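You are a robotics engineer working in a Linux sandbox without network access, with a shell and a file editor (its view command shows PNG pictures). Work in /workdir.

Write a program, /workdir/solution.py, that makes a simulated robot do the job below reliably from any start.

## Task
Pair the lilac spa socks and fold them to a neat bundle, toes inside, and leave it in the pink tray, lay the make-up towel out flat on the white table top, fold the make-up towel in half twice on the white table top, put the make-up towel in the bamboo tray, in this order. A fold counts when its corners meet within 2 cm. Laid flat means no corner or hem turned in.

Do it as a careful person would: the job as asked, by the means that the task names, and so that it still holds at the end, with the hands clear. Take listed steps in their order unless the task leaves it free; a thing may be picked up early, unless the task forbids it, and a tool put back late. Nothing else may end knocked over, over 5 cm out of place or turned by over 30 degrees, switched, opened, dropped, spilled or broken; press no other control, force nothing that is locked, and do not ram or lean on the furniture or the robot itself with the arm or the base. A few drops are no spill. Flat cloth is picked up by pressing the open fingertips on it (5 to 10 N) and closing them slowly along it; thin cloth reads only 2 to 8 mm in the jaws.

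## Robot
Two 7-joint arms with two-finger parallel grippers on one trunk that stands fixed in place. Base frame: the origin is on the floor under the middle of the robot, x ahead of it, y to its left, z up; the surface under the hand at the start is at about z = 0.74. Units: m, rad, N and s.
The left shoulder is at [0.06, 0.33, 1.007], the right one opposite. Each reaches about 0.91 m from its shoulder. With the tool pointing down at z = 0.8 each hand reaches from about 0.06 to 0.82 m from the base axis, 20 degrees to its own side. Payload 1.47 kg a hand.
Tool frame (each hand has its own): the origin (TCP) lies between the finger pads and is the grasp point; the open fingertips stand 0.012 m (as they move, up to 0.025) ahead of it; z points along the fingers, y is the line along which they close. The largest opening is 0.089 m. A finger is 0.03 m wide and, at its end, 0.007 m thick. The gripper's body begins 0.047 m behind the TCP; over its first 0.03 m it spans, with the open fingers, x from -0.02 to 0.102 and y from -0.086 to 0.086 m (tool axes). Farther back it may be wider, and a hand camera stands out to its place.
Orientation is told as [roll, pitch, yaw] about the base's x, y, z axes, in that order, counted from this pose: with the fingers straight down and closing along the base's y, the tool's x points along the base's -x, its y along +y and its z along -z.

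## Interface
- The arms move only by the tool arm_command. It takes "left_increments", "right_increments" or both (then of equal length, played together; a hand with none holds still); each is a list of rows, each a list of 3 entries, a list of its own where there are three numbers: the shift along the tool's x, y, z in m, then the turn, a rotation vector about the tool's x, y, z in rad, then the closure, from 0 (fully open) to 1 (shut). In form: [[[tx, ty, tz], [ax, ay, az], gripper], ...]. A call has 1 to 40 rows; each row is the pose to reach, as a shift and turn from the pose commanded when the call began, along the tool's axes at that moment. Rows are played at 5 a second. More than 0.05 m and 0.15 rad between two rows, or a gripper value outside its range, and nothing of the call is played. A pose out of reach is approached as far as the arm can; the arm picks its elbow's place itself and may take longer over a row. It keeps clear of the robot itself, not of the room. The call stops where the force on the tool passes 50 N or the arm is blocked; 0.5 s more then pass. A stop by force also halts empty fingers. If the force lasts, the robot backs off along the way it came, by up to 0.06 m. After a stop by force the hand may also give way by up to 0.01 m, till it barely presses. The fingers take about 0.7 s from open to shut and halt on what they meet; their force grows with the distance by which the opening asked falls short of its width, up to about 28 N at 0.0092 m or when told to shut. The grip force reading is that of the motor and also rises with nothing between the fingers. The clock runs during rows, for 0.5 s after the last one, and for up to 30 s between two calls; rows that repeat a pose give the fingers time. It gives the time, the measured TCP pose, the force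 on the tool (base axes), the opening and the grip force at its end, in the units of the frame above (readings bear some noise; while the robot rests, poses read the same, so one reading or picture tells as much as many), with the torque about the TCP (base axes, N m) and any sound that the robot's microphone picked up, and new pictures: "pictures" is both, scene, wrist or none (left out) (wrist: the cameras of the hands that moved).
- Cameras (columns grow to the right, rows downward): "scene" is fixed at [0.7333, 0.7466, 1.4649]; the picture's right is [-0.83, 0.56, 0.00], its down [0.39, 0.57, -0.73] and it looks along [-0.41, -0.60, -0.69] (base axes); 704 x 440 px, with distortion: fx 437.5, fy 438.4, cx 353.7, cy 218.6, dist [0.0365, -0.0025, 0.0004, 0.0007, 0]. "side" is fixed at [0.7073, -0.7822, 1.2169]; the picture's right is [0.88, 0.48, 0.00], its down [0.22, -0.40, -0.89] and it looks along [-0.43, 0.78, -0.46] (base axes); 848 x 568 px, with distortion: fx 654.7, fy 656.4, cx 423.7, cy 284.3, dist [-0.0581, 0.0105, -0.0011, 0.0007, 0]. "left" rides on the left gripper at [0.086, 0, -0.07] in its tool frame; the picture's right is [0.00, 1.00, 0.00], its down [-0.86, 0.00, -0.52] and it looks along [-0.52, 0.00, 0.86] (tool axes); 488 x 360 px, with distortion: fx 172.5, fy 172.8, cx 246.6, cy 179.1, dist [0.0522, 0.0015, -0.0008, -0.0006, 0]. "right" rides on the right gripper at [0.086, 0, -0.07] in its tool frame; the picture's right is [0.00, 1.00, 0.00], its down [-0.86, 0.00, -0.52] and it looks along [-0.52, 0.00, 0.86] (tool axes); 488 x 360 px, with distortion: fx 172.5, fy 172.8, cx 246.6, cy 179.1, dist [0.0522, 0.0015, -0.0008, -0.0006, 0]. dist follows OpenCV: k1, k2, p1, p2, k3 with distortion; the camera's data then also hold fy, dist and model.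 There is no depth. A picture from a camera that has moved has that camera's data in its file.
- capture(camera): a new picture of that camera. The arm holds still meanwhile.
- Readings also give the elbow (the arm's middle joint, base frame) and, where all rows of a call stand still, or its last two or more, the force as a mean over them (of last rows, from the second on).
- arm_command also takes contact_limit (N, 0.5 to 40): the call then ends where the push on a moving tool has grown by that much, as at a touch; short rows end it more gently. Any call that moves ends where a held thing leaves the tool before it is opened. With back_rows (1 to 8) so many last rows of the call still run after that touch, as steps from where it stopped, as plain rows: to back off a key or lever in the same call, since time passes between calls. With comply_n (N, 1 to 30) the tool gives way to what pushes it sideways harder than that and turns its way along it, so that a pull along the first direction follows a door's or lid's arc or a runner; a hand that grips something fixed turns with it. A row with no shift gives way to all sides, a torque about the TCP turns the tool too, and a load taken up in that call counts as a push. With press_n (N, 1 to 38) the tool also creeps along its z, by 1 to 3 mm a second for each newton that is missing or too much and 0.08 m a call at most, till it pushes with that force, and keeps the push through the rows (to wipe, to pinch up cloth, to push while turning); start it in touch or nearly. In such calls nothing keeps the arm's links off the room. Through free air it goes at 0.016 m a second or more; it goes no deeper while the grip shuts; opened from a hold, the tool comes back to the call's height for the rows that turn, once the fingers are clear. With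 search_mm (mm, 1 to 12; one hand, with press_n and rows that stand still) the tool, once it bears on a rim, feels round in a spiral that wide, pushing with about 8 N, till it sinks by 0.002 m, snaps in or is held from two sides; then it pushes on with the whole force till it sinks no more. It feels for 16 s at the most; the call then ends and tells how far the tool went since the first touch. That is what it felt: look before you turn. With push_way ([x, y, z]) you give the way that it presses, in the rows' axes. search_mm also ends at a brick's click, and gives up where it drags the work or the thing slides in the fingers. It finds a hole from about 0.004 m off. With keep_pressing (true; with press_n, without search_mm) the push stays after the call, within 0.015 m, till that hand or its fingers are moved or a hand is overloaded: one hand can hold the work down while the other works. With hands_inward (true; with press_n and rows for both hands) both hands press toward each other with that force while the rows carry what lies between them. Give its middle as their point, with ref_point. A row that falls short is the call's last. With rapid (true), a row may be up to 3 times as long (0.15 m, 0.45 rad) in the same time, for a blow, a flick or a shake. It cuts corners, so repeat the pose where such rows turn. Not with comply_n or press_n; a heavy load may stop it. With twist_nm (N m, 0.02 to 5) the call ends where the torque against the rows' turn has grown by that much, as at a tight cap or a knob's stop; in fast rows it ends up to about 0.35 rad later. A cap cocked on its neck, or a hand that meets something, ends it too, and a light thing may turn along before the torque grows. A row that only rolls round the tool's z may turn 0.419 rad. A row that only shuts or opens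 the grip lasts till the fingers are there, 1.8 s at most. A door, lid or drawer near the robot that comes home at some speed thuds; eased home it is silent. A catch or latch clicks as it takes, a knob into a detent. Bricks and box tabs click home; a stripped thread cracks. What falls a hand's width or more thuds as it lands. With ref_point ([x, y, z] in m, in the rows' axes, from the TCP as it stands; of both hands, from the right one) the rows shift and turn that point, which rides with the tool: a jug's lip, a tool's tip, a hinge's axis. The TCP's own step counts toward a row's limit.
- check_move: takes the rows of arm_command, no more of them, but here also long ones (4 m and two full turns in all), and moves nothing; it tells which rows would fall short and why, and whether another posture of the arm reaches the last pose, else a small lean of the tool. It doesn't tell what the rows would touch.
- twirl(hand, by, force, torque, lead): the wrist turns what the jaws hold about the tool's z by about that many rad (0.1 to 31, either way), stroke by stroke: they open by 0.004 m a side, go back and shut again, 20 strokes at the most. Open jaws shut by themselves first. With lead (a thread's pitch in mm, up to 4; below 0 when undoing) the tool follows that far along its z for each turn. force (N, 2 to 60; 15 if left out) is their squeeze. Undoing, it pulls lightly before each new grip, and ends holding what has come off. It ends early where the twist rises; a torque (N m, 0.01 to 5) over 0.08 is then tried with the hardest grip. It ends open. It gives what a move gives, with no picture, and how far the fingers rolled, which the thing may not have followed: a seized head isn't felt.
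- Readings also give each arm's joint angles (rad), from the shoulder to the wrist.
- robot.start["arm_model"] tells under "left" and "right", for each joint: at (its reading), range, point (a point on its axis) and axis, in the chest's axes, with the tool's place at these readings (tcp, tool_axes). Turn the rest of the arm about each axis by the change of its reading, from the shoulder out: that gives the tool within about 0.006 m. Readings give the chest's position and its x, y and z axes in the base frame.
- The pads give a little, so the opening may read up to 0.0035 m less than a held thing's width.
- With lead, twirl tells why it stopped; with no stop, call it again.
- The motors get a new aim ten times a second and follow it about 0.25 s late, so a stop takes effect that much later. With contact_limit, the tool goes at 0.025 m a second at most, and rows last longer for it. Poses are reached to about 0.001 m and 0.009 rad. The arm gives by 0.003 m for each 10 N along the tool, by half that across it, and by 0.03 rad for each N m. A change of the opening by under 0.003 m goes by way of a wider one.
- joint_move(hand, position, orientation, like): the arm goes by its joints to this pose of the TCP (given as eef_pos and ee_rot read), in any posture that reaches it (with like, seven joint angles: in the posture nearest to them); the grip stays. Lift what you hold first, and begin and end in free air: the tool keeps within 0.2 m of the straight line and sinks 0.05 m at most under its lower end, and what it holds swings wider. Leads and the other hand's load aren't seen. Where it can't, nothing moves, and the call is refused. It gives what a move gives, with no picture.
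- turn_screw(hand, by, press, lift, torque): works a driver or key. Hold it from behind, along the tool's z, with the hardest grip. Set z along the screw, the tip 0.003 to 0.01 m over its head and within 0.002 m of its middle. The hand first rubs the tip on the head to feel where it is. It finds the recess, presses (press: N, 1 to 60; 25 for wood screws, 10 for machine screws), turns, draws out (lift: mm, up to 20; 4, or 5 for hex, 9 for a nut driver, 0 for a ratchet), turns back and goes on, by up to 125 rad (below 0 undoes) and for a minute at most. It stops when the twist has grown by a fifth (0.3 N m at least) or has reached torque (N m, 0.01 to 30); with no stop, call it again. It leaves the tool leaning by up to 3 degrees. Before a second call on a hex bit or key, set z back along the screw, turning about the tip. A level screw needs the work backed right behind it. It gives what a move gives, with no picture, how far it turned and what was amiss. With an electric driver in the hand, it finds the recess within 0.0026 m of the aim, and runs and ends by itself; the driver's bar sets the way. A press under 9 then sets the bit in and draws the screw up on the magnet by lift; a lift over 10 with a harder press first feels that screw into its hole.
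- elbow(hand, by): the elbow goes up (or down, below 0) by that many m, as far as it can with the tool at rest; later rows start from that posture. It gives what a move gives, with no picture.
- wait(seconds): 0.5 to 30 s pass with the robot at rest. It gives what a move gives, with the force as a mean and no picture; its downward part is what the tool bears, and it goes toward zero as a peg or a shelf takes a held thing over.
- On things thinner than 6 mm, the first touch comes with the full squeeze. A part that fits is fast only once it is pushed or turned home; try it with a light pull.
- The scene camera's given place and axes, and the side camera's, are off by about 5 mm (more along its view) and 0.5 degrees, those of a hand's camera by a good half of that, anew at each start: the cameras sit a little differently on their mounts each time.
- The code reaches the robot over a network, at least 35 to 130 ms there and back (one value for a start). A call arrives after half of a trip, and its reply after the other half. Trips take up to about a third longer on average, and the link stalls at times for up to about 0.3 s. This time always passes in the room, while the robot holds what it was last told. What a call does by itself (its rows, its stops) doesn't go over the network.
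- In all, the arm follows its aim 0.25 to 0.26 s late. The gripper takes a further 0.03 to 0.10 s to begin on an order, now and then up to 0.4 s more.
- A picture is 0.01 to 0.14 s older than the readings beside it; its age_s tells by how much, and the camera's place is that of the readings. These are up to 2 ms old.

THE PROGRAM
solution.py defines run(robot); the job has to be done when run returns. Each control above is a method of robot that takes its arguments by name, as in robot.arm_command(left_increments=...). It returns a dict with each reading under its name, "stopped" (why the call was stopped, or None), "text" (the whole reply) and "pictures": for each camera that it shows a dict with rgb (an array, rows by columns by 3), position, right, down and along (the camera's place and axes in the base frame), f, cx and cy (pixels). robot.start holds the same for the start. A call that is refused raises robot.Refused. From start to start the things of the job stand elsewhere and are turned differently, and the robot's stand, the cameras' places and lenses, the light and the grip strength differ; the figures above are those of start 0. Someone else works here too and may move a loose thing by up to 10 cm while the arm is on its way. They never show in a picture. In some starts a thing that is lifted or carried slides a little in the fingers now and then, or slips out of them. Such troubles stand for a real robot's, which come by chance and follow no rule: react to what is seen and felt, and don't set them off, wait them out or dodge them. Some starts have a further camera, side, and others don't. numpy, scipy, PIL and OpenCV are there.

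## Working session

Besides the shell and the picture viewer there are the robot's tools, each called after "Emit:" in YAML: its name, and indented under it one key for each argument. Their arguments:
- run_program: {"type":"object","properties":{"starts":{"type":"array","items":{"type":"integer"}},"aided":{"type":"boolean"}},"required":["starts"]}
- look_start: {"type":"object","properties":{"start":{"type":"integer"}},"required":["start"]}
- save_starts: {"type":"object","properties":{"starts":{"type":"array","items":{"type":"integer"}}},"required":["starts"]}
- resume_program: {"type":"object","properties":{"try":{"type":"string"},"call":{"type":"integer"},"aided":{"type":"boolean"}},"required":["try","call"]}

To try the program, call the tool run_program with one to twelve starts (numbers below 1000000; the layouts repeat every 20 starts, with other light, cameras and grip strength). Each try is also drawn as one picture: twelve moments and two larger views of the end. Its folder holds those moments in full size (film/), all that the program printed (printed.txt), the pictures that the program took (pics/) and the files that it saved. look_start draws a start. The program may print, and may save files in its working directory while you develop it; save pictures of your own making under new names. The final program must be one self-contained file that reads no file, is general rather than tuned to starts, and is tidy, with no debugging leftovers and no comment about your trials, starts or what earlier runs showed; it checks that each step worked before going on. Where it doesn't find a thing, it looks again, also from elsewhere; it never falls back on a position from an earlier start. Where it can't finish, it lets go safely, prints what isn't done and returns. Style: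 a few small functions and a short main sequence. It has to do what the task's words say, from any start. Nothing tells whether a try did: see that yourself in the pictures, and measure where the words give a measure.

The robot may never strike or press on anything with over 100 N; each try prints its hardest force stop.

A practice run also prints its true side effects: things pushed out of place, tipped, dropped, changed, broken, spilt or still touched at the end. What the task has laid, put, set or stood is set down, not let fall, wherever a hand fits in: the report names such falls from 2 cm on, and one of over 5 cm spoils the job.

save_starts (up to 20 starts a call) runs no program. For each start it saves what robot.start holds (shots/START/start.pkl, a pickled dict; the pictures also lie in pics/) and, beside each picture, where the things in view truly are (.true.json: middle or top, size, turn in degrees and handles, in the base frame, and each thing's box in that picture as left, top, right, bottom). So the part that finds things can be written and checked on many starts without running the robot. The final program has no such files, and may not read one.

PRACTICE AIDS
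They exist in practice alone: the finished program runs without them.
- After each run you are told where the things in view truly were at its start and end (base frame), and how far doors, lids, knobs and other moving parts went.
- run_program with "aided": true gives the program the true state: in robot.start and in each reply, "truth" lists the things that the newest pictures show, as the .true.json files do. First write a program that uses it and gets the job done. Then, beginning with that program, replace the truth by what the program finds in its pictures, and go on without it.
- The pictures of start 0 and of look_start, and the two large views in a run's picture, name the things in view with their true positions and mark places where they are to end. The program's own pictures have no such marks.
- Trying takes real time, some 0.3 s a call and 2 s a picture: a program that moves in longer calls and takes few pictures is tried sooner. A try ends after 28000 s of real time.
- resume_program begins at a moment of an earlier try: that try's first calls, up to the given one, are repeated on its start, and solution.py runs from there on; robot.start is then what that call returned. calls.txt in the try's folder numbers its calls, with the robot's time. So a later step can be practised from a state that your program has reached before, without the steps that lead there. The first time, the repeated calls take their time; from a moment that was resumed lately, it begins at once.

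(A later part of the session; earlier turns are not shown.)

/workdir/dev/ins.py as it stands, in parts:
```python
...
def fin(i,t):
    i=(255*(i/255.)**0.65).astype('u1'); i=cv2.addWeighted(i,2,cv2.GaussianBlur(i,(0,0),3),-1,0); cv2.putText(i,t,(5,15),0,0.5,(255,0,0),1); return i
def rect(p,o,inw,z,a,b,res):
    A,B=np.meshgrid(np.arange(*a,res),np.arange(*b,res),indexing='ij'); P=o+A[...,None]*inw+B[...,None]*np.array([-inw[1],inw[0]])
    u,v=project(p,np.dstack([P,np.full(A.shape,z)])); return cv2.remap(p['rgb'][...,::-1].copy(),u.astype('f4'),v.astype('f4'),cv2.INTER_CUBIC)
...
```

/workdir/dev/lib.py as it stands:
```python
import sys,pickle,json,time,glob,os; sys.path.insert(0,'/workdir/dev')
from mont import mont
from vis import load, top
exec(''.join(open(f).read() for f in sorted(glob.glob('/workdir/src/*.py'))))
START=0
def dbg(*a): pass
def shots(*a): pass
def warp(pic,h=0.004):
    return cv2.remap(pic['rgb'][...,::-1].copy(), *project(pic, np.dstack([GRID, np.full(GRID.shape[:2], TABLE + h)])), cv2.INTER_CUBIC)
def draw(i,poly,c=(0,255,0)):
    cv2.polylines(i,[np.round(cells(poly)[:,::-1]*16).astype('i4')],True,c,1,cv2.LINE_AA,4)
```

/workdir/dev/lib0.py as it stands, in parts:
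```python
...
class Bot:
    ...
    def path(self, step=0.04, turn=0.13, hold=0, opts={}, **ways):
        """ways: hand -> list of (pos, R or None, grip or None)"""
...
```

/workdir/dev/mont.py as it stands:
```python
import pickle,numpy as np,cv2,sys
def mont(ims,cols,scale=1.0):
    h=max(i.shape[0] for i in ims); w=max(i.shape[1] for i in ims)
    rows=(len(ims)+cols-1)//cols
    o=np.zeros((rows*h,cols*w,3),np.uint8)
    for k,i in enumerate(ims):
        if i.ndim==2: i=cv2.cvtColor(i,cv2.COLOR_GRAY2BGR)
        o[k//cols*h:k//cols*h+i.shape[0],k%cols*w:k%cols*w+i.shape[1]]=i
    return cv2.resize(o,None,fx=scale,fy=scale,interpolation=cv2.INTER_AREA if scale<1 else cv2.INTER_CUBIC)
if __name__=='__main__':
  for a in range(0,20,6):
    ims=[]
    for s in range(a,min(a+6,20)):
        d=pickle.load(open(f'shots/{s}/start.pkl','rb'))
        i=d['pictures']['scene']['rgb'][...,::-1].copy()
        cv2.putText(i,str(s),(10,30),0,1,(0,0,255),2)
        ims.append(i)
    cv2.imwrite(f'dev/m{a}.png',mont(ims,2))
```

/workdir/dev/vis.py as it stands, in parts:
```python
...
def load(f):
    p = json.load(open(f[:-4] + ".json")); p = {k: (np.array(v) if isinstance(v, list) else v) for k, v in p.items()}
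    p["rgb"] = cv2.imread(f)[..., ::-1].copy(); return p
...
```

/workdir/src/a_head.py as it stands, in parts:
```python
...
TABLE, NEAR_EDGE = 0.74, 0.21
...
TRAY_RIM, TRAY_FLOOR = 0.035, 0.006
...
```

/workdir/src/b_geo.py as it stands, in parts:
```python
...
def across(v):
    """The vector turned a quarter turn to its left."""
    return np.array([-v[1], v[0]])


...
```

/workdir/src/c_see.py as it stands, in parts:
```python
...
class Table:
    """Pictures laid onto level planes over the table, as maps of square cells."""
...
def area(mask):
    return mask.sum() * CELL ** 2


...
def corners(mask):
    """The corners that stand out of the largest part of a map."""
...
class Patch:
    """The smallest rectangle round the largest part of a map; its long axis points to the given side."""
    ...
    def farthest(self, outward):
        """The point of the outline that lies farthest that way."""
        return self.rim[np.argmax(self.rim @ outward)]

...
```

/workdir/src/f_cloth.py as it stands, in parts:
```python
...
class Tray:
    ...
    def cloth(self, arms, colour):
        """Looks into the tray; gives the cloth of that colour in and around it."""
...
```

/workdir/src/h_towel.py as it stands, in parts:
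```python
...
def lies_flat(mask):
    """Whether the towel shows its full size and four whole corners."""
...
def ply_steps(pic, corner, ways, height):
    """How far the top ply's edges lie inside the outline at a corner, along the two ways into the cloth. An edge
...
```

Emit:
run_program:
  starts: [220,221,222,226,227,229,232,234,235,237,238,239]
  aided: false

```text
start 220: the program ran to its end; ended at 1771 s after 874 calls; force stops 0; side effects: none; picture: runs/022_start220/film.png
truly, at the start (base frame, m): pink tray top [0.316, 0.382, 0.746], turned -83.0 degrees; lilac spa sock middle [0.583, -0.013, 0.743]; lilac spa sock middle [0.325, 0.016, 0.743]; make-up towel middle [0.328, -0.29, 0.761]; white table top top [0.584, -0.1, 0.74], turned -90.0 degrees; bamboo tray top [0.569, 0.375, 0.746], turned -90.0 degrees; bamboo tray middle [0.569, 0.375, 0.757], turned -90.0 degrees; pink tray middle [0.316, 0.382, 0.757], turned -83.0 degrees
truly, at the end (base frame, m): pink tray top [0.316, 0.382, 0.746], turned -83.0 degrees; lilac spa sock middle [0.311, 0.384, 0.76]; lilac spa sock middle [0.31, 0.382, 0.759]; make-up towel middle [0.438, -0.093, 0.747]; white table top top [0.584, -0.1, 0.74], turned -90.0 degrees; bamboo tray top [0.569, 0.375, 0.746], turned -90.0 degrees; pink tray middle [0.316, 0.382, 0.757], turned -83.0 degrees; folded blue t-shirt middle [0.388, -0.584, 0.769], turned -89.0 degrees
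At 585 s a step is given up: the cloth slipped from the fingers
At 861 s the towel's corners lie 31 mm apart.
At 1439 s a step is given up: the cloth slipped from the fingers
At 1576 s the towel's corners lie 20 mm apart.
At 1662 s a step is given up: the fingers caught no cloth
At 1758 s a step is given up: the cloth slipped from the fingers
Not done: the socks are in the pink tray, but the towel isn't folded in the bamboo tray.

start 221: the program ran to its end; ended at 1800 s after 879 calls; force stops 0; side effects: none; picture: runs/022_start221/film.png
truly, at the start (base frame, m): pink tray top [0.357, 0.403, 0.746], turned -109.0 degrees; lilac spa sock middle [0.535, 0.038, 0.743]; lilac spa sock middle [0.373, 0.011, 0.743]; make-up towel middle [0.355, -0.297, 0.761]; white table top top [0.584, -0.1, 0.74], turned -90.0 degrees; bamboo tray top [0.772, 0.425, 0.746], turned -84.0 degrees; pink tray middle [0.357, 0.403, 0.757], turned -109.0 degrees
truly, at the end (base frame, m): pink tray top [0.357, 0.403, 0.746], turned -109.0 degrees; lilac spa sock middle [0.362, 0.403, 0.762]; lilac spa sock middle [0.352, 0.403, 0.762]; make-up towel middle [0.492, -0.012, 0.746]; white table top top [0.584, -0.1, 0.74], turned -90.0 degrees; bamboo tray top [0.772, 0.425, 0.746], turned -84.0 degrees; pink tray middle [0.357, 0.403, 0.757], turned -109.0 degrees; folded blue t-shirt middle [0.388, -0.584, 0.769], turned -89.0 degrees
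At 706 s a step is given up: the cloth slipped from the fingers
At 1156 s the towel's corners lie 23 mm apart.
At 1386 s the towel's corners lie 25 mm apart.
At 1610 s the towel's corners lie 20 mm apart.
Not done: the socks are in the pink tray, but the towel isn't folded in the bamboo tray.

start 222: the program ran to its end; ended at 1769 s after 857 calls; force stops 0; side effects: none; picture: runs/022_start222/film.png
truly, at the start (base frame, m): pink tray top [0.41, 0.383, 0.746], turned -92.0 degrees; lilac spa sock middle [0.633, 0.057, 0.743]; lilac spa sock middle [0.376, 0.061, 0.743]; make-up towel middle [0.399, -0.264, 0.761]; white table top top [0.634, -0.05, 0.74], turned -90.0 degrees; bamboo tray top [0.836, 0.583, 0.746], turned 107.0 degrees; pink tray middle [0.41, 0.383, 0.757], turned -92.0 degrees; folded blue t-shirt middle [0.438, -0.534, 0.769], turned -89.0 degrees; folded grey t-shirt middle [0.455, -0.529, 0.749], turned -91.0 degrees
truly, at the end (base frame, m): pink tray top [0.41, 0.383, 0.746], turned -92.0 degrees; lilac spa sock middle [0.406, 0.384, 0.76]; lilac spa sock middle [0.418, 0.38, 0.759]; make-up towel middle [0.51, -0.009, 0.746]; white table top top [0.634, -0.05, 0.74], turned -90.0 degrees; bamboo tray top [0.836, 0.583, 0.746], turned 107.0 degrees; pink tray middle [0.41, 0.383, 0.757], turned -92.0 degrees; folded blue t-shirt middle [0.438, -0.534, 0.769], turned -89.0 degrees; folded grey t-shirt middle [0.455, -0.529, 0.749], turned -91.0 degrees
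At 213 s a step is given up: the fingers caught no cloth
At 460 s the towel's corners lie 15 mm apart.
At 497 s the towel's corners lie 20 mm apart.
The towel doesn't lie neatly in the bamboo tray, so it is done again.
At 1165 s the towel's corners lie 20 mm apart.
At 1599 s the towel's corners lie 28 mm apart.
Not done: the socks are in the pink tray, but the towel isn't folded in the bamboo tray.

start 226: the program ran to its end; ended at 389 s after 202 calls; force stops 0; side effects: none; picture: runs/022_start226/film.png
truly, at the start (base frame, m): pink tray top [0.354, 0.369, 0.746], turned -76.0 degrees; lilac spa sock middle [0.583, 0.002, 0.743]; lilac spa sock middle [0.325, 0.031, 0.743]; make-up towel middle [0.367, -0.295, 0.761]; white table top top [0.584, -0.1, 0.74], turned -90.0 degrees; bamboo tray top [0.797, 0.491, 0.746], turned -117.0 degrees; pink tray middle [0.354, 0.369, 0.757], turned -76.0 degrees; folded blue t-shirt middle [0.388, -0.584, 0.769], turned -89.0 degrees; folded grey t-shirt middle [0.405, -0.579, 0.749], turned -91.0 degrees
truly, at the end (base frame, m): pink tray top [0.354, 0.369, 0.746], turned -76.0 degrees; lilac spa sock middle [0.35, 0.371, 0.76]; lilac spa sock middle [0.351, 0.372, 0.759]; make-up towel middle [0.807, 0.485, 0.758]; white table top top [0.584, -0.1, 0.74], turned -90.0 degrees; bamboo tray top [0.797, 0.491, 0.746], turned -117.0 degrees; pink tray middle [0.354, 0.369, 0.757], turned -76.0 degrees; folded blue t-shirt middle [0.388, -0.584, 0.769], turned -89.0 degrees
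At 348 s the towel's corners lie 14 mm apart.
At 386 s the towel's corners lie 14 mm apart.
Done: the socks are in the pink tray and the towel is in the bamboo tray.

start 227: the program ran to its end; ended at 405 s after 217 calls; force stops 0; side effects: none; picture: runs/022_start227/film.png
truly, at the start (base frame, m): pink tray top [0.372, 0.402, 0.746], turned -102.0 degrees; lilac spa sock middle [0.286, 0.047, 0.743]; lilac spa sock middle [0.564, 0.059, 0.743]; make-up towel middle [0.37, -0.296, 0.762]; white table top top [0.584, -0.1, 0.74], turned -90.0 degrees; bamboo tray top [0.77, 0.42, 0.746], turned 123.0 degrees; pink tray middle [0.372, 0.402, 0.757], turned -102.0 degrees
truly, at the end (base frame, m): pink tray top [0.372, 0.402, 0.746], turned -102.0 degrees; lilac spa sock middle [0.365, 0.397, 0.76]; lilac spa sock middle [0.366, 0.397, 0.762]; make-up towel middle [0.771, 0.425, 0.762]; white table top top [0.584, -0.1, 0.74], turned -90.0 degrees; bamboo tray top [0.77, 0.42, 0.746], turned 123.0 degrees; pink tray middle [0.372, 0.402, 0.757], turned -102.0 degrees; folded blue t-shirt middle [0.388, -0.584, 0.769], turned -89.0 degrees
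At 367 s the towel's corners lie 8 mm apart.
At 403 s the towel's corners lie 7 mm apart.
Done: the socks are in the pink tray and the towel is in the bamboo tray.

start 229: the program ran to its end; ended at 1765 s after 868 calls; force stops 0; side effects: none; picture: runs/022_start229/film.png
truly, at the start (base frame, m): pink tray top [0.319, 0.4, 0.746], turned -87.0 degrees; lilac spa sock middle [0.324, 0.077, 0.743]; lilac spa sock middle [0.583, 0.076, 0.743]; make-up towel middle [0.347, -0.238, 0.762]; white table top top [0.584, -0.05, 0.74], turned -90.0 degrees; bamboo tray top [0.569, 0.425, 0.746], turned -90.0 degrees; pink tray middle [0.319, 0.4, 0.757], turned -87.0 degrees; bamboo tray middle [0.569, 0.425, 0.757], turned -90.0 degrees
truly, at the end (base frame, m): pink tray top [0.319, 0.4, 0.746], turned -87.0 degrees; lilac spa sock middle [0.322, 0.394, 0.759]; lilac spa sock middle [0.33, 0.396, 0.761]; make-up towel middle [0.51, -0.012, 0.746]; white table top top [0.584, -0.05, 0.74], turned -90.0 degrees; bamboo tray top [0.569, 0.425, 0.746], turned -90.0 degrees; folded blue t-shirt middle [0.388, -0.534, 0.769], turned -89.0 degrees; pink tray middle [0.319, 0.4, 0.757], turned -87.0 degrees; folded grey t-shirt middle [0.405, -0.529, 0.749], turned -91.0 degrees
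At 577 s the towel's corners lie 20 mm apart.
At 711 s a step is given up: the fingers caught no cloth
At 1367 s a step is given up: the fingers caught no cloth
At 1598 s a step is given up: the cloth slipped from the fingers
Not done: the socks are in the pink tray, but the towel isn't folded in the bamboo tray.

start 232: the program ran to its end; ended at 1771 s after 825 calls; force stops 0; side effects: none; picture: runs/022_start232/film.png
truly, at the start (base frame, m): pink tray top [0.35, 0.409, 0.746], turned -90.0 degrees; lilac spa sock middle [0.424, 0.085, 0.743]; lilac spa sock middle [0.633, 0.06, 0.743]; make-up towel middle [0.413, -0.216, 0.761]; white table top top [0.634, -0.05, 0.74], turned -90.0 degrees; bamboo tray top [0.625, 0.433, 0.746], turned -92.0 degrees; pink tray middle [0.35, 0.409, 0.757], turned -90.0 degrees; bamboo tray middle [0.625, 0.433, 0.757], turned -92.0 degrees
truly, at the end (base frame, m): pink tray top [0.35, 0.409, 0.746], turned -90.0 degrees; lilac spa sock middle [0.354, 0.409, 0.76]; lilac spa sock middle [0.358, 0.412, 0.76]; make-up towel middle [0.497, -0.056, 0.743]; white table top top [0.634, -0.05, 0.74], turned -90.0 degrees; bamboo tray top [0.625, 0.433, 0.746], turned -92.0 degrees; pink tray middle [0.35, 0.409, 0.757], turned -90.0 degrees; folded blue t-shirt middle [0.438, -0.534, 0.769], turned -89.0 degrees; folded grey t-shirt middle [0.455, -0.529, 0.749], turned -91.0 degrees
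At 377 s the towel's corners lie 21 mm apart.
At 788 s the towel's corners lie 32 mm apart.
At 1039 s the towel's corners lie 22 mm apart.
At 1248 s the towel's corners lie 17 mm apart.
At 1494 s a step is given up: the fingers caught no cloth
At 1600 s a step is given up: the fingers caught no cloth
Not done: the socks are in the pink tray, but the towel isn't folded in the bamboo tray.

start 234: the program ran to its end; ended at 351 s after 188 calls; force stops 0; side effects: none; picture: runs/022_start234/film.png
truly, at the start (base frame, m): pink tray top [0.34, 0.474, 0.746], turned -106.0 degrees; lilac spa sock middle [0.283, 0.133, 0.743]; lilac spa sock middle [0.559, 0.155, 0.743]; make-up towel middle [0.373, -0.199, 0.762]; white table top top [0.584, 0.0, 0.74], turned -90.0 degrees; bamboo tray top [0.704, 0.654, 0.746], turned -81.0 degrees; pink tray middle [0.34, 0.474, 0.757], turned -106.0 degrees
truly, at the end (base frame, m): pink tray top [0.34, 0.474, 0.746], turned -106.0 degrees; lilac spa sock middle [0.337, 0.465, 0.759]; lilac spa sock middle [0.343, 0.462, 0.761]; make-up towel middle [0.712, 0.652, 0.759]; white table top top [0.584, 0.0, 0.74], turned -90.0 degrees; bamboo tray top [0.704, 0.654, 0.746], turned -81.0 degrees; folded blue t-shirt middle [0.388, -0.484, 0.769], turned -89.0 degrees; pink tray middle [0.34, 0.474, 0.757], turned -106.0 degrees; folded grey t-shirt middle [0.405, -0.479, 0.749], turned -91.0 degrees
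At 310 s the towel's corners lie 16 mm apart.
At 348 s the towel's corners lie 16 mm apart.
Done: the socks are in the pink tray and the towel is in the bamboo tray.

start 235: the program ran to its end; ended at 1782 s after 871 calls; force stops 0; side effects: none; picture: runs/022_start235/film.png
truly, at the start (base frame, m): pink tray top [0.32, 0.311, 0.746], turned -92.0 degrees; lilac spa sock middle [0.534, -0.043, 0.742]; lilac spa sock middle [0.574, 0.002, 0.744]; make-up towel middle [0.315, -0.356, 0.761]; white table top top [0.584, -0.15, 0.74], turned -90.0 degrees; bamboo tray top [0.765, 0.477, 0.746], turned -105.0 degrees; folded blue t-shirt middle [0.388, -0.634, 0.769], turned -89.0 degrees; folded grey t-shirt middle [0.405, -0.629, 0.749], turned -91.0 degrees; green t-shirt middle [0.712, -0.591, 0.785]; pink tray middle [0.32, 0.311, 0.757], turned -92.0 degrees
truly, at the end (base frame, m): lilac spa sock middle [0.33, 0.317, 0.763]; lilac spa sock middle [0.322, 0.321, 0.761]; make-up towel middle [0.499, -0.023, 0.746]; white table top top [0.584, -0.15, 0.74], turned -90.0 degrees; bamboo tray top [0.765, 0.477, 0.746], turned -105.0 degrees; pink tray middle [0.32, 0.311, 0.757], turned -92.0 degrees
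At 457 s a step is given up: the fingers caught no cloth
At 575 s a step is given up: the cloth slipped from the fingers
At 1238 s the towel's corners lie 21 mm apart.
At 1447 s the towel's corners lie 19 mm apart.
At 1587 s a step is given up: the fingers caught no cloth
Not done: the socks are in the pink tray, but the towel isn't folded in the bamboo tray.

start 237: the program ran to its end; ended at 1349 s after 674 calls; force stops 0; side effects: none; picture: runs/022_start237/film.png
truly, at the start (base frame, m): pink tray top [0.384, 0.408, 0.746], turned -78.0 degrees; lilac spa sock middle [0.534, 0.021, 0.743]; lilac spa sock middle [0.325, 0.04, 0.743]; make-up towel middle [0.37, -0.287, 0.761]; white table top top [0.584, -0.1, 0.74], turned -90.0 degrees; bamboo tray top [0.781, 0.485, 0.746], turned -16.0 degrees; pink tray middle [0.384, 0.408, 0.757], turned -78.0 degrees
truly, at the end (base frame, m): pink tray top [0.384, 0.408, 0.746], turned -78.0 degrees; lilac spa sock middle [0.384, 0.408, 0.76]; lilac spa sock middle [0.386, 0.406, 0.759]; make-up towel middle [0.786, 0.496, 0.764]; white table top top [0.584, -0.1, 0.74], turned -90.0 degrees; bamboo tray top [0.781, 0.485, 0.746], turned -16.0 degrees; pink tray middle [0.384, 0.408, 0.757], turned -78.0 degrees; folded blue t-shirt middle [0.388, -0.584, 0.769], turned -89.0 degrees
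At 538 s the towel's corners lie 18 mm apart.
At 775 s the towel's corners lie 24 mm apart.
At 1006 s the towel's corners lie 12 mm apart.
At 1040 s the towel's corners lie 20 mm apart.
The towel doesn't lie neatly in the bamboo tray, so it is done again.
At 1311 s the towel's corners lie 13 mm apart.
At 1346 s the towel's corners lie 13 mm apart.
Done: the socks are in the pink tray and the towel is in the bamboo tray.

start 238: the program ran to its end; ended at 1848 s after 869 calls; force stops 0; side effects: none; picture: runs/022_start238/film.png
truly, at the start (base frame, m): pink tray top [0.301, 0.375, 0.746], turned -89.0 degrees; lilac spa sock middle [0.534, 0.033, 0.743]; lilac spa sock middle [0.374, -0.007, 0.743]; make-up towel middle [0.327, -0.312, 0.761]; white table top top [0.584, -0.1, 0.74], turned -90.0 degrees; bamboo tray top [0.577, 0.383, 0.746], turned -92.0 degrees; folded blue t-shirt middle [0.388, -0.584, 0.769], turned -89.0 degrees; folded grey t-shirt middle [0.405, -0.579, 0.749], turned -91.0 degrees; pink tray middle [0.301, 0.375, 0.757], turned -89.0 degrees; green t-shirt middle [0.712, -0.54, 0.785]
truly, at the end (base frame, m): pink tray top [0.301, 0.375, 0.746], turned -89.0 degrees; lilac spa sock middle [0.292, 0.374, 0.762]; lilac spa sock middle [0.294, 0.375, 0.76]; make-up towel middle [0.486, -0.081, 0.746]; white table top top [0.584, -0.1, 0.74], turned -90.0 degrees; bamboo tray top [0.577, 0.383, 0.746], turned -92.0 degrees; pink tray middle [0.301, 0.375, 0.757], turned -89.0 degrees; folded blue t-shirt middle [0.388, -0.584, 0.769], turned -89.0 degrees
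At 1223 s the towel's corners lie 44 mm apart.
At 1437 s the towel's corners lie 26 mm apart.
At 1528 s a step is given up: the fingers caught no cloth
At 1743 s the towel's corners lie 20 mm apart.
Not done: the socks are in the pink tray, but the towel isn't folded in the bamboo tray.

start 239: the program ran to its end; ended at 1796 s after 855 calls; force stops 0; side effects: none; picture: runs/022_start239/film.png
truly, at the start (base frame, m): pink tray top [0.452, 0.338, 0.746], turned -124.0 degrees; lilac spa sock middle [0.584, -0.031, 0.743]; lilac spa sock middle [0.423, -0.034, 0.743]; make-up towel middle [0.38, -0.348, 0.762]; white table top top [0.634, -0.15, 0.74], turned -90.0 degrees; bamboo tray top [0.813, 0.493, 0.746], turned 33.0 degrees; pink tray middle [0.452, 0.338, 0.757], turned -124.0 degrees
truly, at the end (base frame, m): pink tray top [0.452, 0.338, 0.746], turned -124.0 degrees; lilac spa sock middle [0.458, 0.341, 0.761]; lilac spa sock middle [0.459, 0.339, 0.759]; make-up towel middle [0.486, -0.099, 0.744]; white table top top [0.634, -0.15, 0.74], turned -90.0 degrees; bamboo tray top [0.813, 0.493, 0.746], turned 33.0 degrees; pink tray middle [0.452, 0.338, 0.757], turned -124.0 degrees
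At 252 s a step is given up: no long hem of the towel shows
At 550 s a step is given up: the cloth slipped from the fingers
At 778 s the towel's corners lie 19 mm apart.
At 994 s the towel's corners lie 45 mm apart.
At 1398 s the towel's corners lie 17 mm apart.
At 1439 s the towel's corners lie 34 mm apart.
The towel doesn't lie neatly in the bamboo tray, so it is done again.
Not done: the socks are in the pink tray, but the towel isn't folded in the bamboo tray.
```

```bash
cd /workdir; ls runs/022_start238/pics | head -6; ls runs/022_start238/pics | wc -l; cat runs/022_start238/pics/$(ls runs/022_start238/pics | grep json | sed -n 12p); echo; cat dev/vis.py | head -40; df -h . | tail -1
```

```text
000_left.json
000_left.png
000_right.json
000_right.png
000_scene.json
000_scene.png
448
{"position": [0.3106, -0.0464, 0.9467], "right": [0.9819, -0.1871, 0.0297], "down": [-0.1752, -0.8374, 0.5177], "along": [-0.072, -0.5136, -0.8551], "f": 172.5, "cx": 246.6, "cy": 179.1, "fy": 172.8, "dist": [0.0522, 0.0015, -0.0008, -0.0006, 0], "model": "radial", "age_s": 0.087}
import numpy as np, cv2, json, pickle, os
def project(p, P):
    v = P - np.asarray(p["position"])
    d = v @ np.asarray(p["along"])
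    dd = np.maximum(d, 1e-3)
    x, y = v @ np.asarray(p["right"]) / dd, v @ np.asarray(p["down"]) / dd
    k1, k2, p1, p2, k3 = p["dist"]
    r2 = x * x + y * y
    g = 1 + r2 * (k1 + r2 * (k2 + r2 * k3))
    u = p["f"] * (x * g + 2 * p1 * x * y + p2 * (r2 + 2 * x * x)) + p["cx"]
    w = p["fy"] * (y * g + p1 * (r2 + 2 * y * y) + 2 * p2 * x * y) + p["cy"]
    bad = (d < 0.01) | (r2 > 3.5)
    return np.where(bad, -9, u), np.where(bad, -9, w)
def top(p, z=0.745, x=(0.15, 0.95), y=(-0.6, 0.6), res=0.002):
    # rows: +x down, cols: +y right
    X, Y = np.meshgrid(np.arange(x[0], x[1], res), np.arange(y[0], y[1], res), indexing="ij")
    u, v = project(p, np.dstack([X, Y, np.full_like(X, z)]))
    return cv2.remap(p["rgb"][..., ::-1], u.astype("f4"), v.astype("f4"), cv2.INTER_CUBIC)
def load(f):
    p = json.load(open(f[:-4] + ".json")); p = {k: (np.array(v) if isinstance(v, list) else v) for k, v in p.items()}
    p["rgb"] = cv2.imread(f)[..., ::-1].copy(); return p
def grid(i, x, y, res, step=0.1):
    for a in np.arange(np.ceil(x[0]/step)*step, x[1], step):
        r=int(round((a-x[0])/res)); cv2.line(i,(0,r),(6,r),(0,0,255)); cv2.putText(i,f"{a:.2f}",(7,r+4),0,0.35,(0,0,255))
        for b in np.arange(np.ceil(y[0]/step)*step, y[1], step):
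            c=int(round((b-y[0])/res)); cv2.circle(i,(c,r),1,(0,0,255),-1)
    for b in np.arange(np.ceil(y[0]/step)*step, y[1], step):
        c=int(round((b-y[0])/res)); cv2.putText(i,f"{b:.1f}",(c-10,i.shape[0]-4),0,0.35,(0,0,255))
    return i
/dev/vda        252G  2.9G   79G   4% /
```

```bash
cd /workdir; cat > dev/r1.py <<'EOF'
# r1.py run starts: rebuild rounds from the pictures
exec(open('/workdir/dev/lib.py').read())
run=sys.argv[1]
for s in sys.argv[2:]:
    d=f'/workdir/runs/{run}_start{s}'
    fs=[f for f in sorted(glob.glob(d+'/pics/*.png'),key=lambda f:int(os.path.basename(f).split('_')[0])) if not os.path.basename(f).startswith('000')]
    ts=[float(l.split()[1]) for l in open(d+'/calls.txt') if 'capture' in l]
    assert len(ts)==len(fs),(len(ts),len(fs))
    J=[json.load(open(f[:-4]+'.json')) for f in fs]; out=[]; i=0
    while i<len(fs):
        j=J[i]; z=j['position'][2]-TABLE; al=j['along']
        if i+1<len(fs) and 'left' in fs[i][-9:] and 'right' in fs[i+1][-10:] and z>0.5 and al[2]<-0.9:
            T=Table([load(fs[i]),load(fs[i+1])]); m=T.cloth('towel')
            if m.any():
                p=Patch(m); out.append(dict(k='survey',t=ts[i],f=fs[i:i+2],area=area(m),L=p.length,W=p.width,fill=p.filled,flat=bool(lies_flat(m)),c=p.centre,cs=[(round(c.angle),round(1000*c.missing)) for c in corners(m)]))
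            i+=2
        elif 'left' in fs[i][-9:] and abs(z-0.405)<0.004 and abs(al[2]+0.857)<0.01 and i+1<len(fs):
            ps=[Patch(Table([load(f)]).cloth('towel')) for f in fs[i:i+2]]
            out.append(dict(k='sight',t=ts[i],f=fs[i:i+2],L=[p.length for p in ps],W=[p.width for p in ps],fill=[p.filled for p in ps])); i+=2
        elif 'left' in fs[i][-9:] and abs(z-0.238)<0.008 and al[2]<-0.96:
            out.append(dict(k='corner',t=ts[i],f=fs[i:i+1],pos=j['position'])); i+=1
        else:
            out.append(dict(k='other',t=ts[i],f=fs[i:i+1],pos=j['position'])); i+=1
    pickle.dump(out,open(d+'/ev.pkl','wb'))
EOF
(python dev/r1.py 022 220 221 222 226 227 229 & python dev/r1.py 022 232 234 235 237 238 239; wait)
cat > dev/r2.py <<'EOF'
import sys,pickle,numpy as np
run=sys.argv[1]
for s in sys.argv[2:]:
    o=[]; first=None
    for e in pickle.load(open(f'/workdir/runs/{run}_start{s}/ev.pkl','rb')):
        if e['k']=='survey':
            if first is None: first=e['c']
            if np.linalg.norm(first-e['c'])<0.01: o=[]
            o.append(f"\n  {e['t']:.0f} FLAT" if e['flat'] else f"{e['t']:.0f}:{e['L']*1000:.0f}x{e['W']*1000:.0f}/{e['fill']*100:.0f}")
        elif e['k']=='sight': o.append(f"[{min(e['L'])*1000:.0f}x{min(e['W'])*1000:.0f}]")
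        elif e['k']=='corner': o.append('c')
    print(s,*o)
EOF
python dev/r2.py 022 220 221 222 226 227 229 232 234 235 237 238 239
```

```text
220 122:225x200/74 199:535x244/60 230:452x301/91 
  262 FLAT [460x302] 301:296x227/96 [302x236] 350:224x180/89 455:527x251/60 494:434x284/55 570:534x256/58 608:212x164/74 703:526x239/55 734:452x295/93 
  766 FLAT [460x303] 814:300x224/98 [308x230] 856:220x170/95 c c 992:407x279/53 1025:452x305/90 
  1057 FLAT [461x304] 1105:306x225/95 [312x232] 1192:524x212/63 
  1226 FLAT [459x303] 1270:308x224/97 [315x227] 1381:536x251/58 1413:450x297/90 1452:456x297/93 
  1483 FLAT [459x301] 1528:302x228/97 [309x233] 1571:224x155/98 c c 1650:529x245/58 1677:519x249/57 1747:522x238/63
221 120:216x200/75 242:519x204/54 272:419x340/58 354:514x206/69 
  384 FLAT [456x302] 431:311x223/97 [315x227] 546:536x214/63 581:530x228/50 685:518x116/54 730:289x143/66 809:534x253/60 
  840 FLAT [454x300] 891:312x223/96 [317x227] 1001:534x244/63 1033:447x296/91 
  1063 FLAT [459x301] 1109:301x223/98 [305x231] 1151:223x159/96 c c 1233:530x234/58 1265:450x302/92 
  1298 FLAT [454x302] 1343:296x226/96 [300x234] 1381:227x155/97 c c 1486:537x251/58 
  1518 FLAT [456x303] 1562:302x226/97 [307x234] 1605:223x163/96 c c 1688:483x262/53 1720:450x301/92 
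  1752 FLAT [458x298]
222 122:211x208/76 201:529x187/51 228:506x186/53 299:545x242/61 336:455x301/91 
  367 FLAT [459x303] 418:304x231/96 [306x236] 455:228x162/97 c c c c 543:181x159/87 626:524x250/60 
  662 FLAT [453x304] 708:313x229/96 [316x229] 796:540x240/61 828:458x301/93 
  858 FLAT [456x304] 906:315x232/95 [319x237] 1002:549x221/63 1039:453x298/92 
  1070 FLAT [454x305] 1116:308x233/96 [312x236] 1159:233x162/95 c c 1244:543x209/54 1279:441x286/78 
  1311 FLAT [456x304] 1362:322x230/94 1438:528x237/60 1474:461x299/94 
  1506 FLAT [458x302] 1554:304x231/97 [308x234] 1594:232x158/97 c c 1692:507x204/65 
  1724 FLAT [459x302]
226 126:209x201/77 228:521x223/61 
  260 FLAT [452x300] 306:302x228/97 [304x232] 342:226x161/97 c c c c
227 122:220x203/73 218:516x171/71 248:452x266/94 
  279 FLAT [453x302] 320:306x222/96 [308x233] 362:219x157/98 c c c c
229 153:212x201/76 225:543x235/64 257:450x305/93 
  288 FLAT [460x303] 332:311x229/95 [313x236] 450:485x286/60 
  482 FLAT [460x302] 528:304x228/97 [307x235] 572:227x162/98 c c 667:429x283/51 699:424x296/82 728:393x293/85 763:523x280/57 842:536x221/65 875:452x303/93 
  906 FLAT [454x301] 952:316x223/95 [317x230] 1076:535x216/48 
  1109 FLAT [459x304] 1158:312x225/96 [314x231] 1273:546x258/59 1304:458x299/95 
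  1336 FLAT [457x305] 1383:416x301/97 
  1415 FLAT [456x305] 1459:333x227/92 1548:534x182/58 1579:528x260/59 1613:420x197/59 1690:482x282/62 
  1724 FLAT [456x303]
232 162:208x201/78 245:480x284/59 
  279 FLAT [451x298] 326:306x230/97 [306x231] 371:234x159/98 c c 454:540x253/58 487:448x297/91 
  519 FLAT [451x297] 566:319x229/94 [320x230] 656:534x208/67 
  688 FLAT [453x296] 739:298x232/97 [299x232] 783:229x166/95 c c 865:423x284/49 897:444x291/84 
  932 FLAT [454x297] 987:302x232/94 [304x232] 1033:231x162/96 c c 1119:530x242/62 
  1152 FLAT [450x301] 1198:305x231/96 [305x233] 1242:231x163/97 c c 1330:429x285/51 1364:435x297/84 1400:441x328/58 1483:522x193/50 1511:507x191/51 1588:521x246/63 1615:505x250/63 1700:511x242/62 1738:448x299/93
234 115:212x200/76 190:535x212/56 
  222 FLAT [451x298] 267:299x230/96 [298x233] 305:226x157/98 c c c c
235 149:213x205/75 236:542x241/60 
  266 FLAT [453x302] 310:312x230/94 [313x233] 398:538x242/60 
  434 FLAT 473:430x303/94 
  506 FLAT [454x303] 550:312x229/95 [313x232] 591:303x145/73 669:542x229/65 705:458x298/92 
  736 FLAT [452x299] 782:306x232/96 [307x233] 820:228x174/93 890:542x235/64 926:428x293/53 998:543x238/64 1028:446x288/51 1106:471x291/62 
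  1140 FLAT [454x299] 1184:304x228/97 [306x230] 1233:229x163/97 c c 1310:544x234/62 
  1342 FLAT [453x301] 1393:306x228/97 [306x231] 1442:233x162/95 c c 1578:340x329/62 1602:348x322/61 1676:539x232/63 1707:452x300/95 
  1739 FLAT [452x302]
237 122:211x203/74 241:524x210/63 
  274 FLAT [450x299] 318:314x228/95 [318x229] 411:534x232/61 
  448 FLAT [452x298] 493:293x233/98 [297x231] 533:229x156/98 c c 617:525x239/62 650:450x299/93 
  682 FLAT [451x301] 722:306x226/96 [310x226] 770:228x158/96 c c 859:525x233/55 891:454x297/89 
  922 FLAT [453x300] 962:298x230/99 [302x230] 1001:227x155/98 c c c c 1080:199x154/76 1158:543x252/57 1191:451x298/92 
  1222 FLAT [453x297] 1265:294x231/97 [300x233] 1306:230x156/96 c c c c
238 148:222x213/73 244:451x280/55 
  281 FLAT [448x297] 328:296x228/97 [298x231] 371:224x199/85 479:481x277/61 
  519 FLAT [449x296] 566:296x228/97 [296x232] 607:242x209/81 694:535x232/53 
  727 FLAT [449x298] 781:316x223/94 [317x227] 878:525x206/55 911:450x297/92 
  945 FLAT [448x297] 996:313x223/95 [316x229] 1089:533x233/62 
  1120 FLAT [453x297] 1170:296x228/97 [296x232] 1217:224x158/97 c c 1310:446x285/53 
  1343 FLAT [450x297] 1388:304x228/96 [304x232] 1432:227x158/97 c c 1516:507x225/53 1543:489x226/54 1618:479x288/61 
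  1650 FLAT [450x298] 1695:302x226/98 [306x229] 1737:224x162/98 c c 1815:434x282/52
239 134:205x199/77 252:454x142/75 268:454x142/75 391:482x210/53 424:408x288/85 458:438x324/58 536:520x238/65 574:494x198/70 648:512x243/63 
  686 FLAT [449x299] 733:302x230/96 [303x233] 772:226x160/99 c c 864:520x208/65 
  901 FLAT [452x299] 949:310x231/96 [312x232] 989:236x153/95 c c 1126:405x234/59 1159:533x276/56 1240:531x224/65 1271:445x297/92 
  1304 FLAT [451x299] 1352:296x229/97 [298x232] 1393:226x160/96 c c c c 1484:189x134/80 1598:416x280/51 1633:404x291/91 1667:527x258/57 1764:515x240/61
```

```bash
cd /workdir; cat > dev/r3.py <<'EOF'
exec(open('/workdir/dev/lib.py').read())
from ins import rect, fin
run=sys.argv[1]; ims=[]
for s in sys.argv[3:]:
    E=pickle.load(open(f'/workdir/runs/{run}_start{s}/ev.pkl','rb')); k=0
    for i,e in enumerate(E):
        if e['k']=='survey': sv=e; k=0
        if e['k']=='sight': sg=e
        if e['k']=='corner':
            if k==0: pack=Patch(Table([load(f) for f in sv['f']]).cloth('towel')); fl=0
            if k==2:
                fl=TRAY_FLOOR; pack=Patch(Table([load(E[i-1]['f'][0])],(0.016,)).cloth('towel',True),np.array(E[i+1]['pos'][:2])-e['pos'][:2])
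            ways=np.array([-across(pack.axis),(1,-1)[k%2]*pack.axis]); c=pack.farthest(-ways.sum(0)); p=load(e['f'][0])
            st=ply_steps(p,c,ways,fl+0.015)*1000
            im=rect(p,c,ways[0],0.755+fl,(-0.022,0.068),(-0.02,0.1) if k%2==0 else (-0.085,0.02),0.0005)[:175]
            im=im[:,:230] if k%2==0 else im[:,30:200]
            im=fin(np.ascontiguousarray(im),f"{s} {e['t']:.0f} {min(sg['L'])*1000:.0f} {st[0]:.0f},{st[1]:.0f}{' T' if fl else ''}" if k%2==0 else f"{st[0]:.0f},{st[1]:.0f}")
            for t in range(4,175,40): cv2.line(im,(0,t),(5,t),(0,0,255),1)
            if k%2: ims[-1]=np.hstack([ims[-1],im])
            else: ims.append(im)
            k+=1
n=int(sys.argv[2]); cv2.imwrite('/workdir/dev/a.png',mont(ims[:n*5],n))
if ims[n*5:]: cv2.imwrite('/workdir/dev/b.png',mont(ims[n*5:],n))
print(len(ims))
EOF
python dev/r3.py 022 4 220 221 222 226 227 229 232 234 235 237 238 239
```

```text
35
```

View /workdir/dev/a.png

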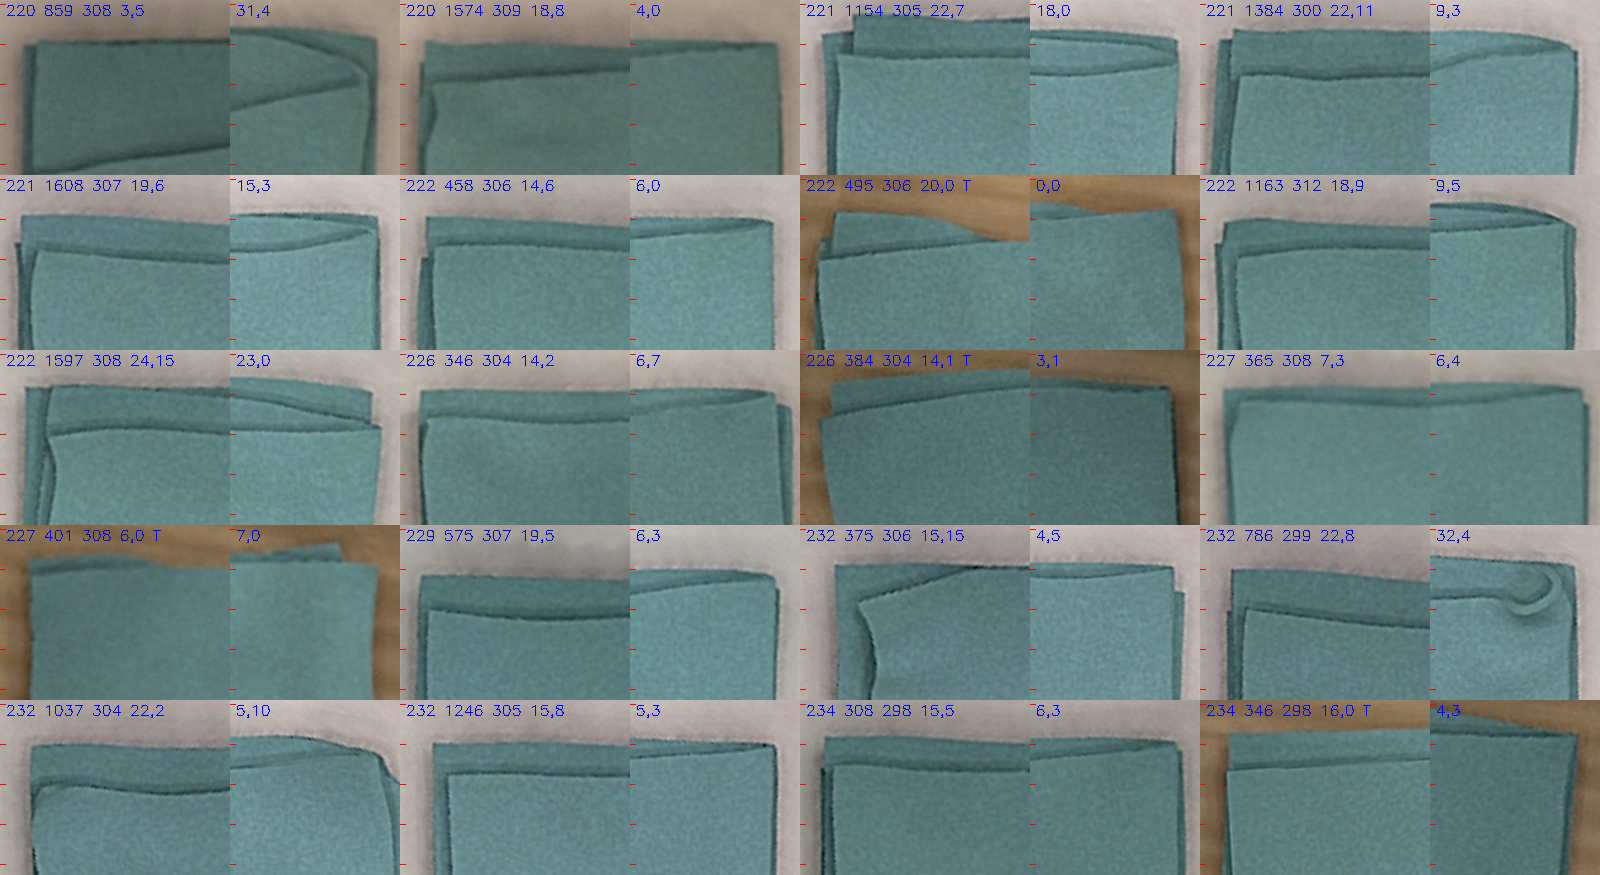

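View /workdir/dev/b.png

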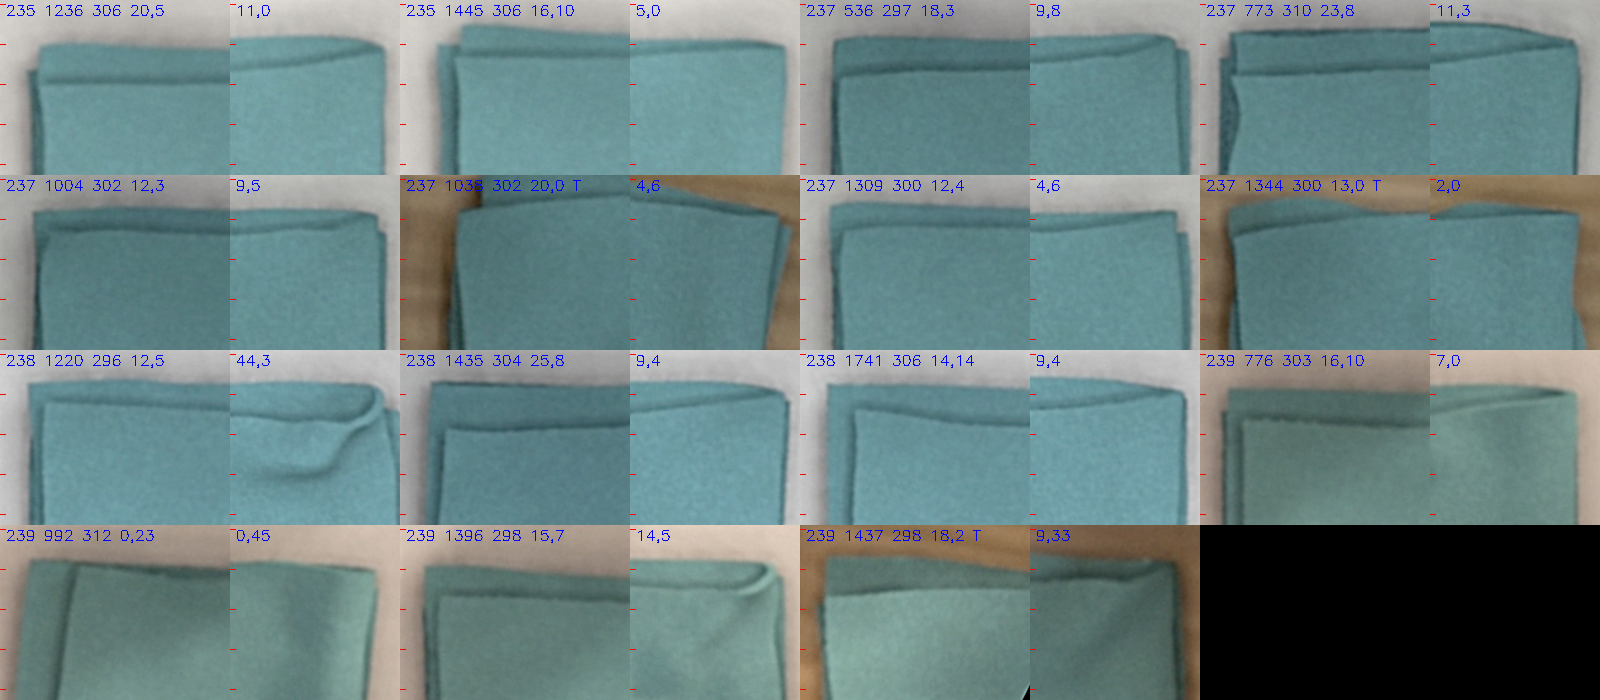

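```bash
cd /workdir; ls old; for r in runs/0*; do echo $r; done | sed 's/_start.*//' | uniq | while read r; do d=$(ls -d ${r}_start* | head -1); ls $d | grep -v png | tr '\n' ' '; echo $r; done | tail -3; grep -hE "^(def|class) " -r old dev/*.py | sed 's/(.*//' | sort | uniq -c | awk '{print $3}' > /tmp/all; grep -hE "^(def|class) " src/*.py | sed 's/(.*//' | awk '{print $2}' | sort -u > /tmp/now; sort -u /tmp/all | comm -23 - /tmp/now | tr '\n' ' '; for n in 012 013 014 016 017 018 019; do echo; echo -n "$n: "; cat runs/${n}_*/log.txt | grep -oE "^[A-Z]{3,}" | sort | uniq -c | awk '{printf "%s(%s) ",$2,$1}'; done
```

```text
final_B.py
src1
src10
src11
src2
src3
src4
src5
src6
src7
src8
src9
var019.py
calls.txt log.txt printed.txt solution.py runs/020
calls.txt film log.txt pics printed.txt solution.py runs/021
calls.txt ev.pkl film pics printed.txt solution.py runs/022
Bot: Fake: Mock: Plan: Spy: SystemExit_ clear_socks corners_apart cut dbg dev_clamp dev_good dev_openings draw dump_socks events fin fk flat_corners fold_across fold_away fold_lengthwise follow follow_tray grid grip_yaw hang ik inspect inward items job lay lay_flat load local locate_tray look lowest mid_pose middles mirrored model mont next_variant nip other pair_up park pinch pinch2 quad rect regrasp release_upper rot setp setup shots side sight_middles sock_room sockfit spread spy_pose stagger stow_socks stow_towel sub swap take_two_layers tips tmask top top_pose trail trays truth try_stows turn walk warp wrapf wrist_yaw yaw_for 
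012: BASE(57) COSTS(84) FLAT(8) HEMS(18) LOOK(195) MISHAP(27) PAIR(97) ROOM(97) SETOUT(5) SPAN(98) THICK(266) TIP(57) TRAY(63) TWO(25) UNMOVED(267) VARIANT(17) 
013: BARE(7) COSTS(12) FLAT(28) HEMS(23) LOOK(110) MIDDLES(30) MISHAP(25) PAIR(45) ROOM(45) SIGHTS(30) SPAN(60) THICK(151) TIP(59) TRAY(19) UNMOVED(152) VARIANT(12) 
014: LOOK(1) MIDDLES(1) SIGHTS(1) UNMOVED(2) VARIANT(1) 
016: 
017: BARE(20) COSTS(12) FLAT(35) HEMS(45) INSPECT(42) LOOK(217) MISHAP(26) PAIR(62) PLY(57) ROOM(62) SIDE(42) SIGHT(68) SPAN(91) THICK(288) TIP(137) TRAY(20) UNMOVED(265) VARIANT(12) 
018: BARE(14) COSTS(12) FLAT(28) FOLD(19) HEMS(35) INSPECT(46) LOOK(172) MISHAP(8) PAIR(60) ROOM(60) SIDE(33) SIGHT(38) SPAN(85) THICK(214) TIP(103) TRAY(14) UNMOVED(215) VARIANT(12) 
019: BARE(12) COSTS(12) CREASE(29) FLAT(35) FOLD(24) HEMS(45) INSPECT(26) LOOK(196) MISHAP(18) PAIR(77) ROOM(77) SIDE(6) SIGHT(53) SPAN(101) THICK(236) TIP(154) TRAY(12) UNMOVED(236) VARIANT(12) cat: 'runs/016_*/log.txt': No such file or directory
```

```bash
cd /workdir; python - <<'EOF'
import glob,ast
seen=set()
for f in sorted(glob.glob('runs/01[3-9]_*/solution.py')):
    r=f[5:8]
    for n in ast.parse(open(f).read()).body:
        if isinstance(n,ast.FunctionDef) and n.name in('stagger','fold_across','fold_away','fold_lengthwise','take_two_layers','next_variant') and (n.name,r) not in seen:
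            seen.add((n.name,r)); print(r,n.name,ast.get_docstring(n))
            if n.name=='stagger' and r=='017': print(ast.unparse(n))
EOF
grep -h PLY runs/017_*/log.txt | head -12
```

```text
017 take_two_layers Pinches up the halved towel. Fingers that get only the upper layer smooth it out again and press harder.
018 next_variant None
019 next_variant None
PLY 10 [('left', 0.0092, 27.7), ('right', 0.0077, 6.8)]
PLY 16 [('right', 0.0082, 9.2)]
PLY 24 [('right', 0.0789, 8.3)]
PLY 10 [('left', 0.0096, 28.1), ('right', 0.0084, 10.0)]
PLY 16 [('right', 0.0086, 10.8)]
PLY 10 [('left', 0.0093, 28.0), ('right', 0.0091, 28.1)]
PLY 10 [('left', 0.0086, 25.7), ('right', 0.0089, 25.3)]
PLY 10 [('left', 0.0075, 10.7), ('right', 0.0092, 24.8)]
PLY 10 [('left', 0.0099, 26.7), ('right', 0.0109, 27.0)]
PLY 10 [('left', 0.0103, 27.1), ('right', 0.0121, 26.3)]
PLY 16 [('left', 0.0083, 12.3), ('right', 0.0071, 9.0)]
PLY 22 [('right', 0.0071, 9.3)]
```

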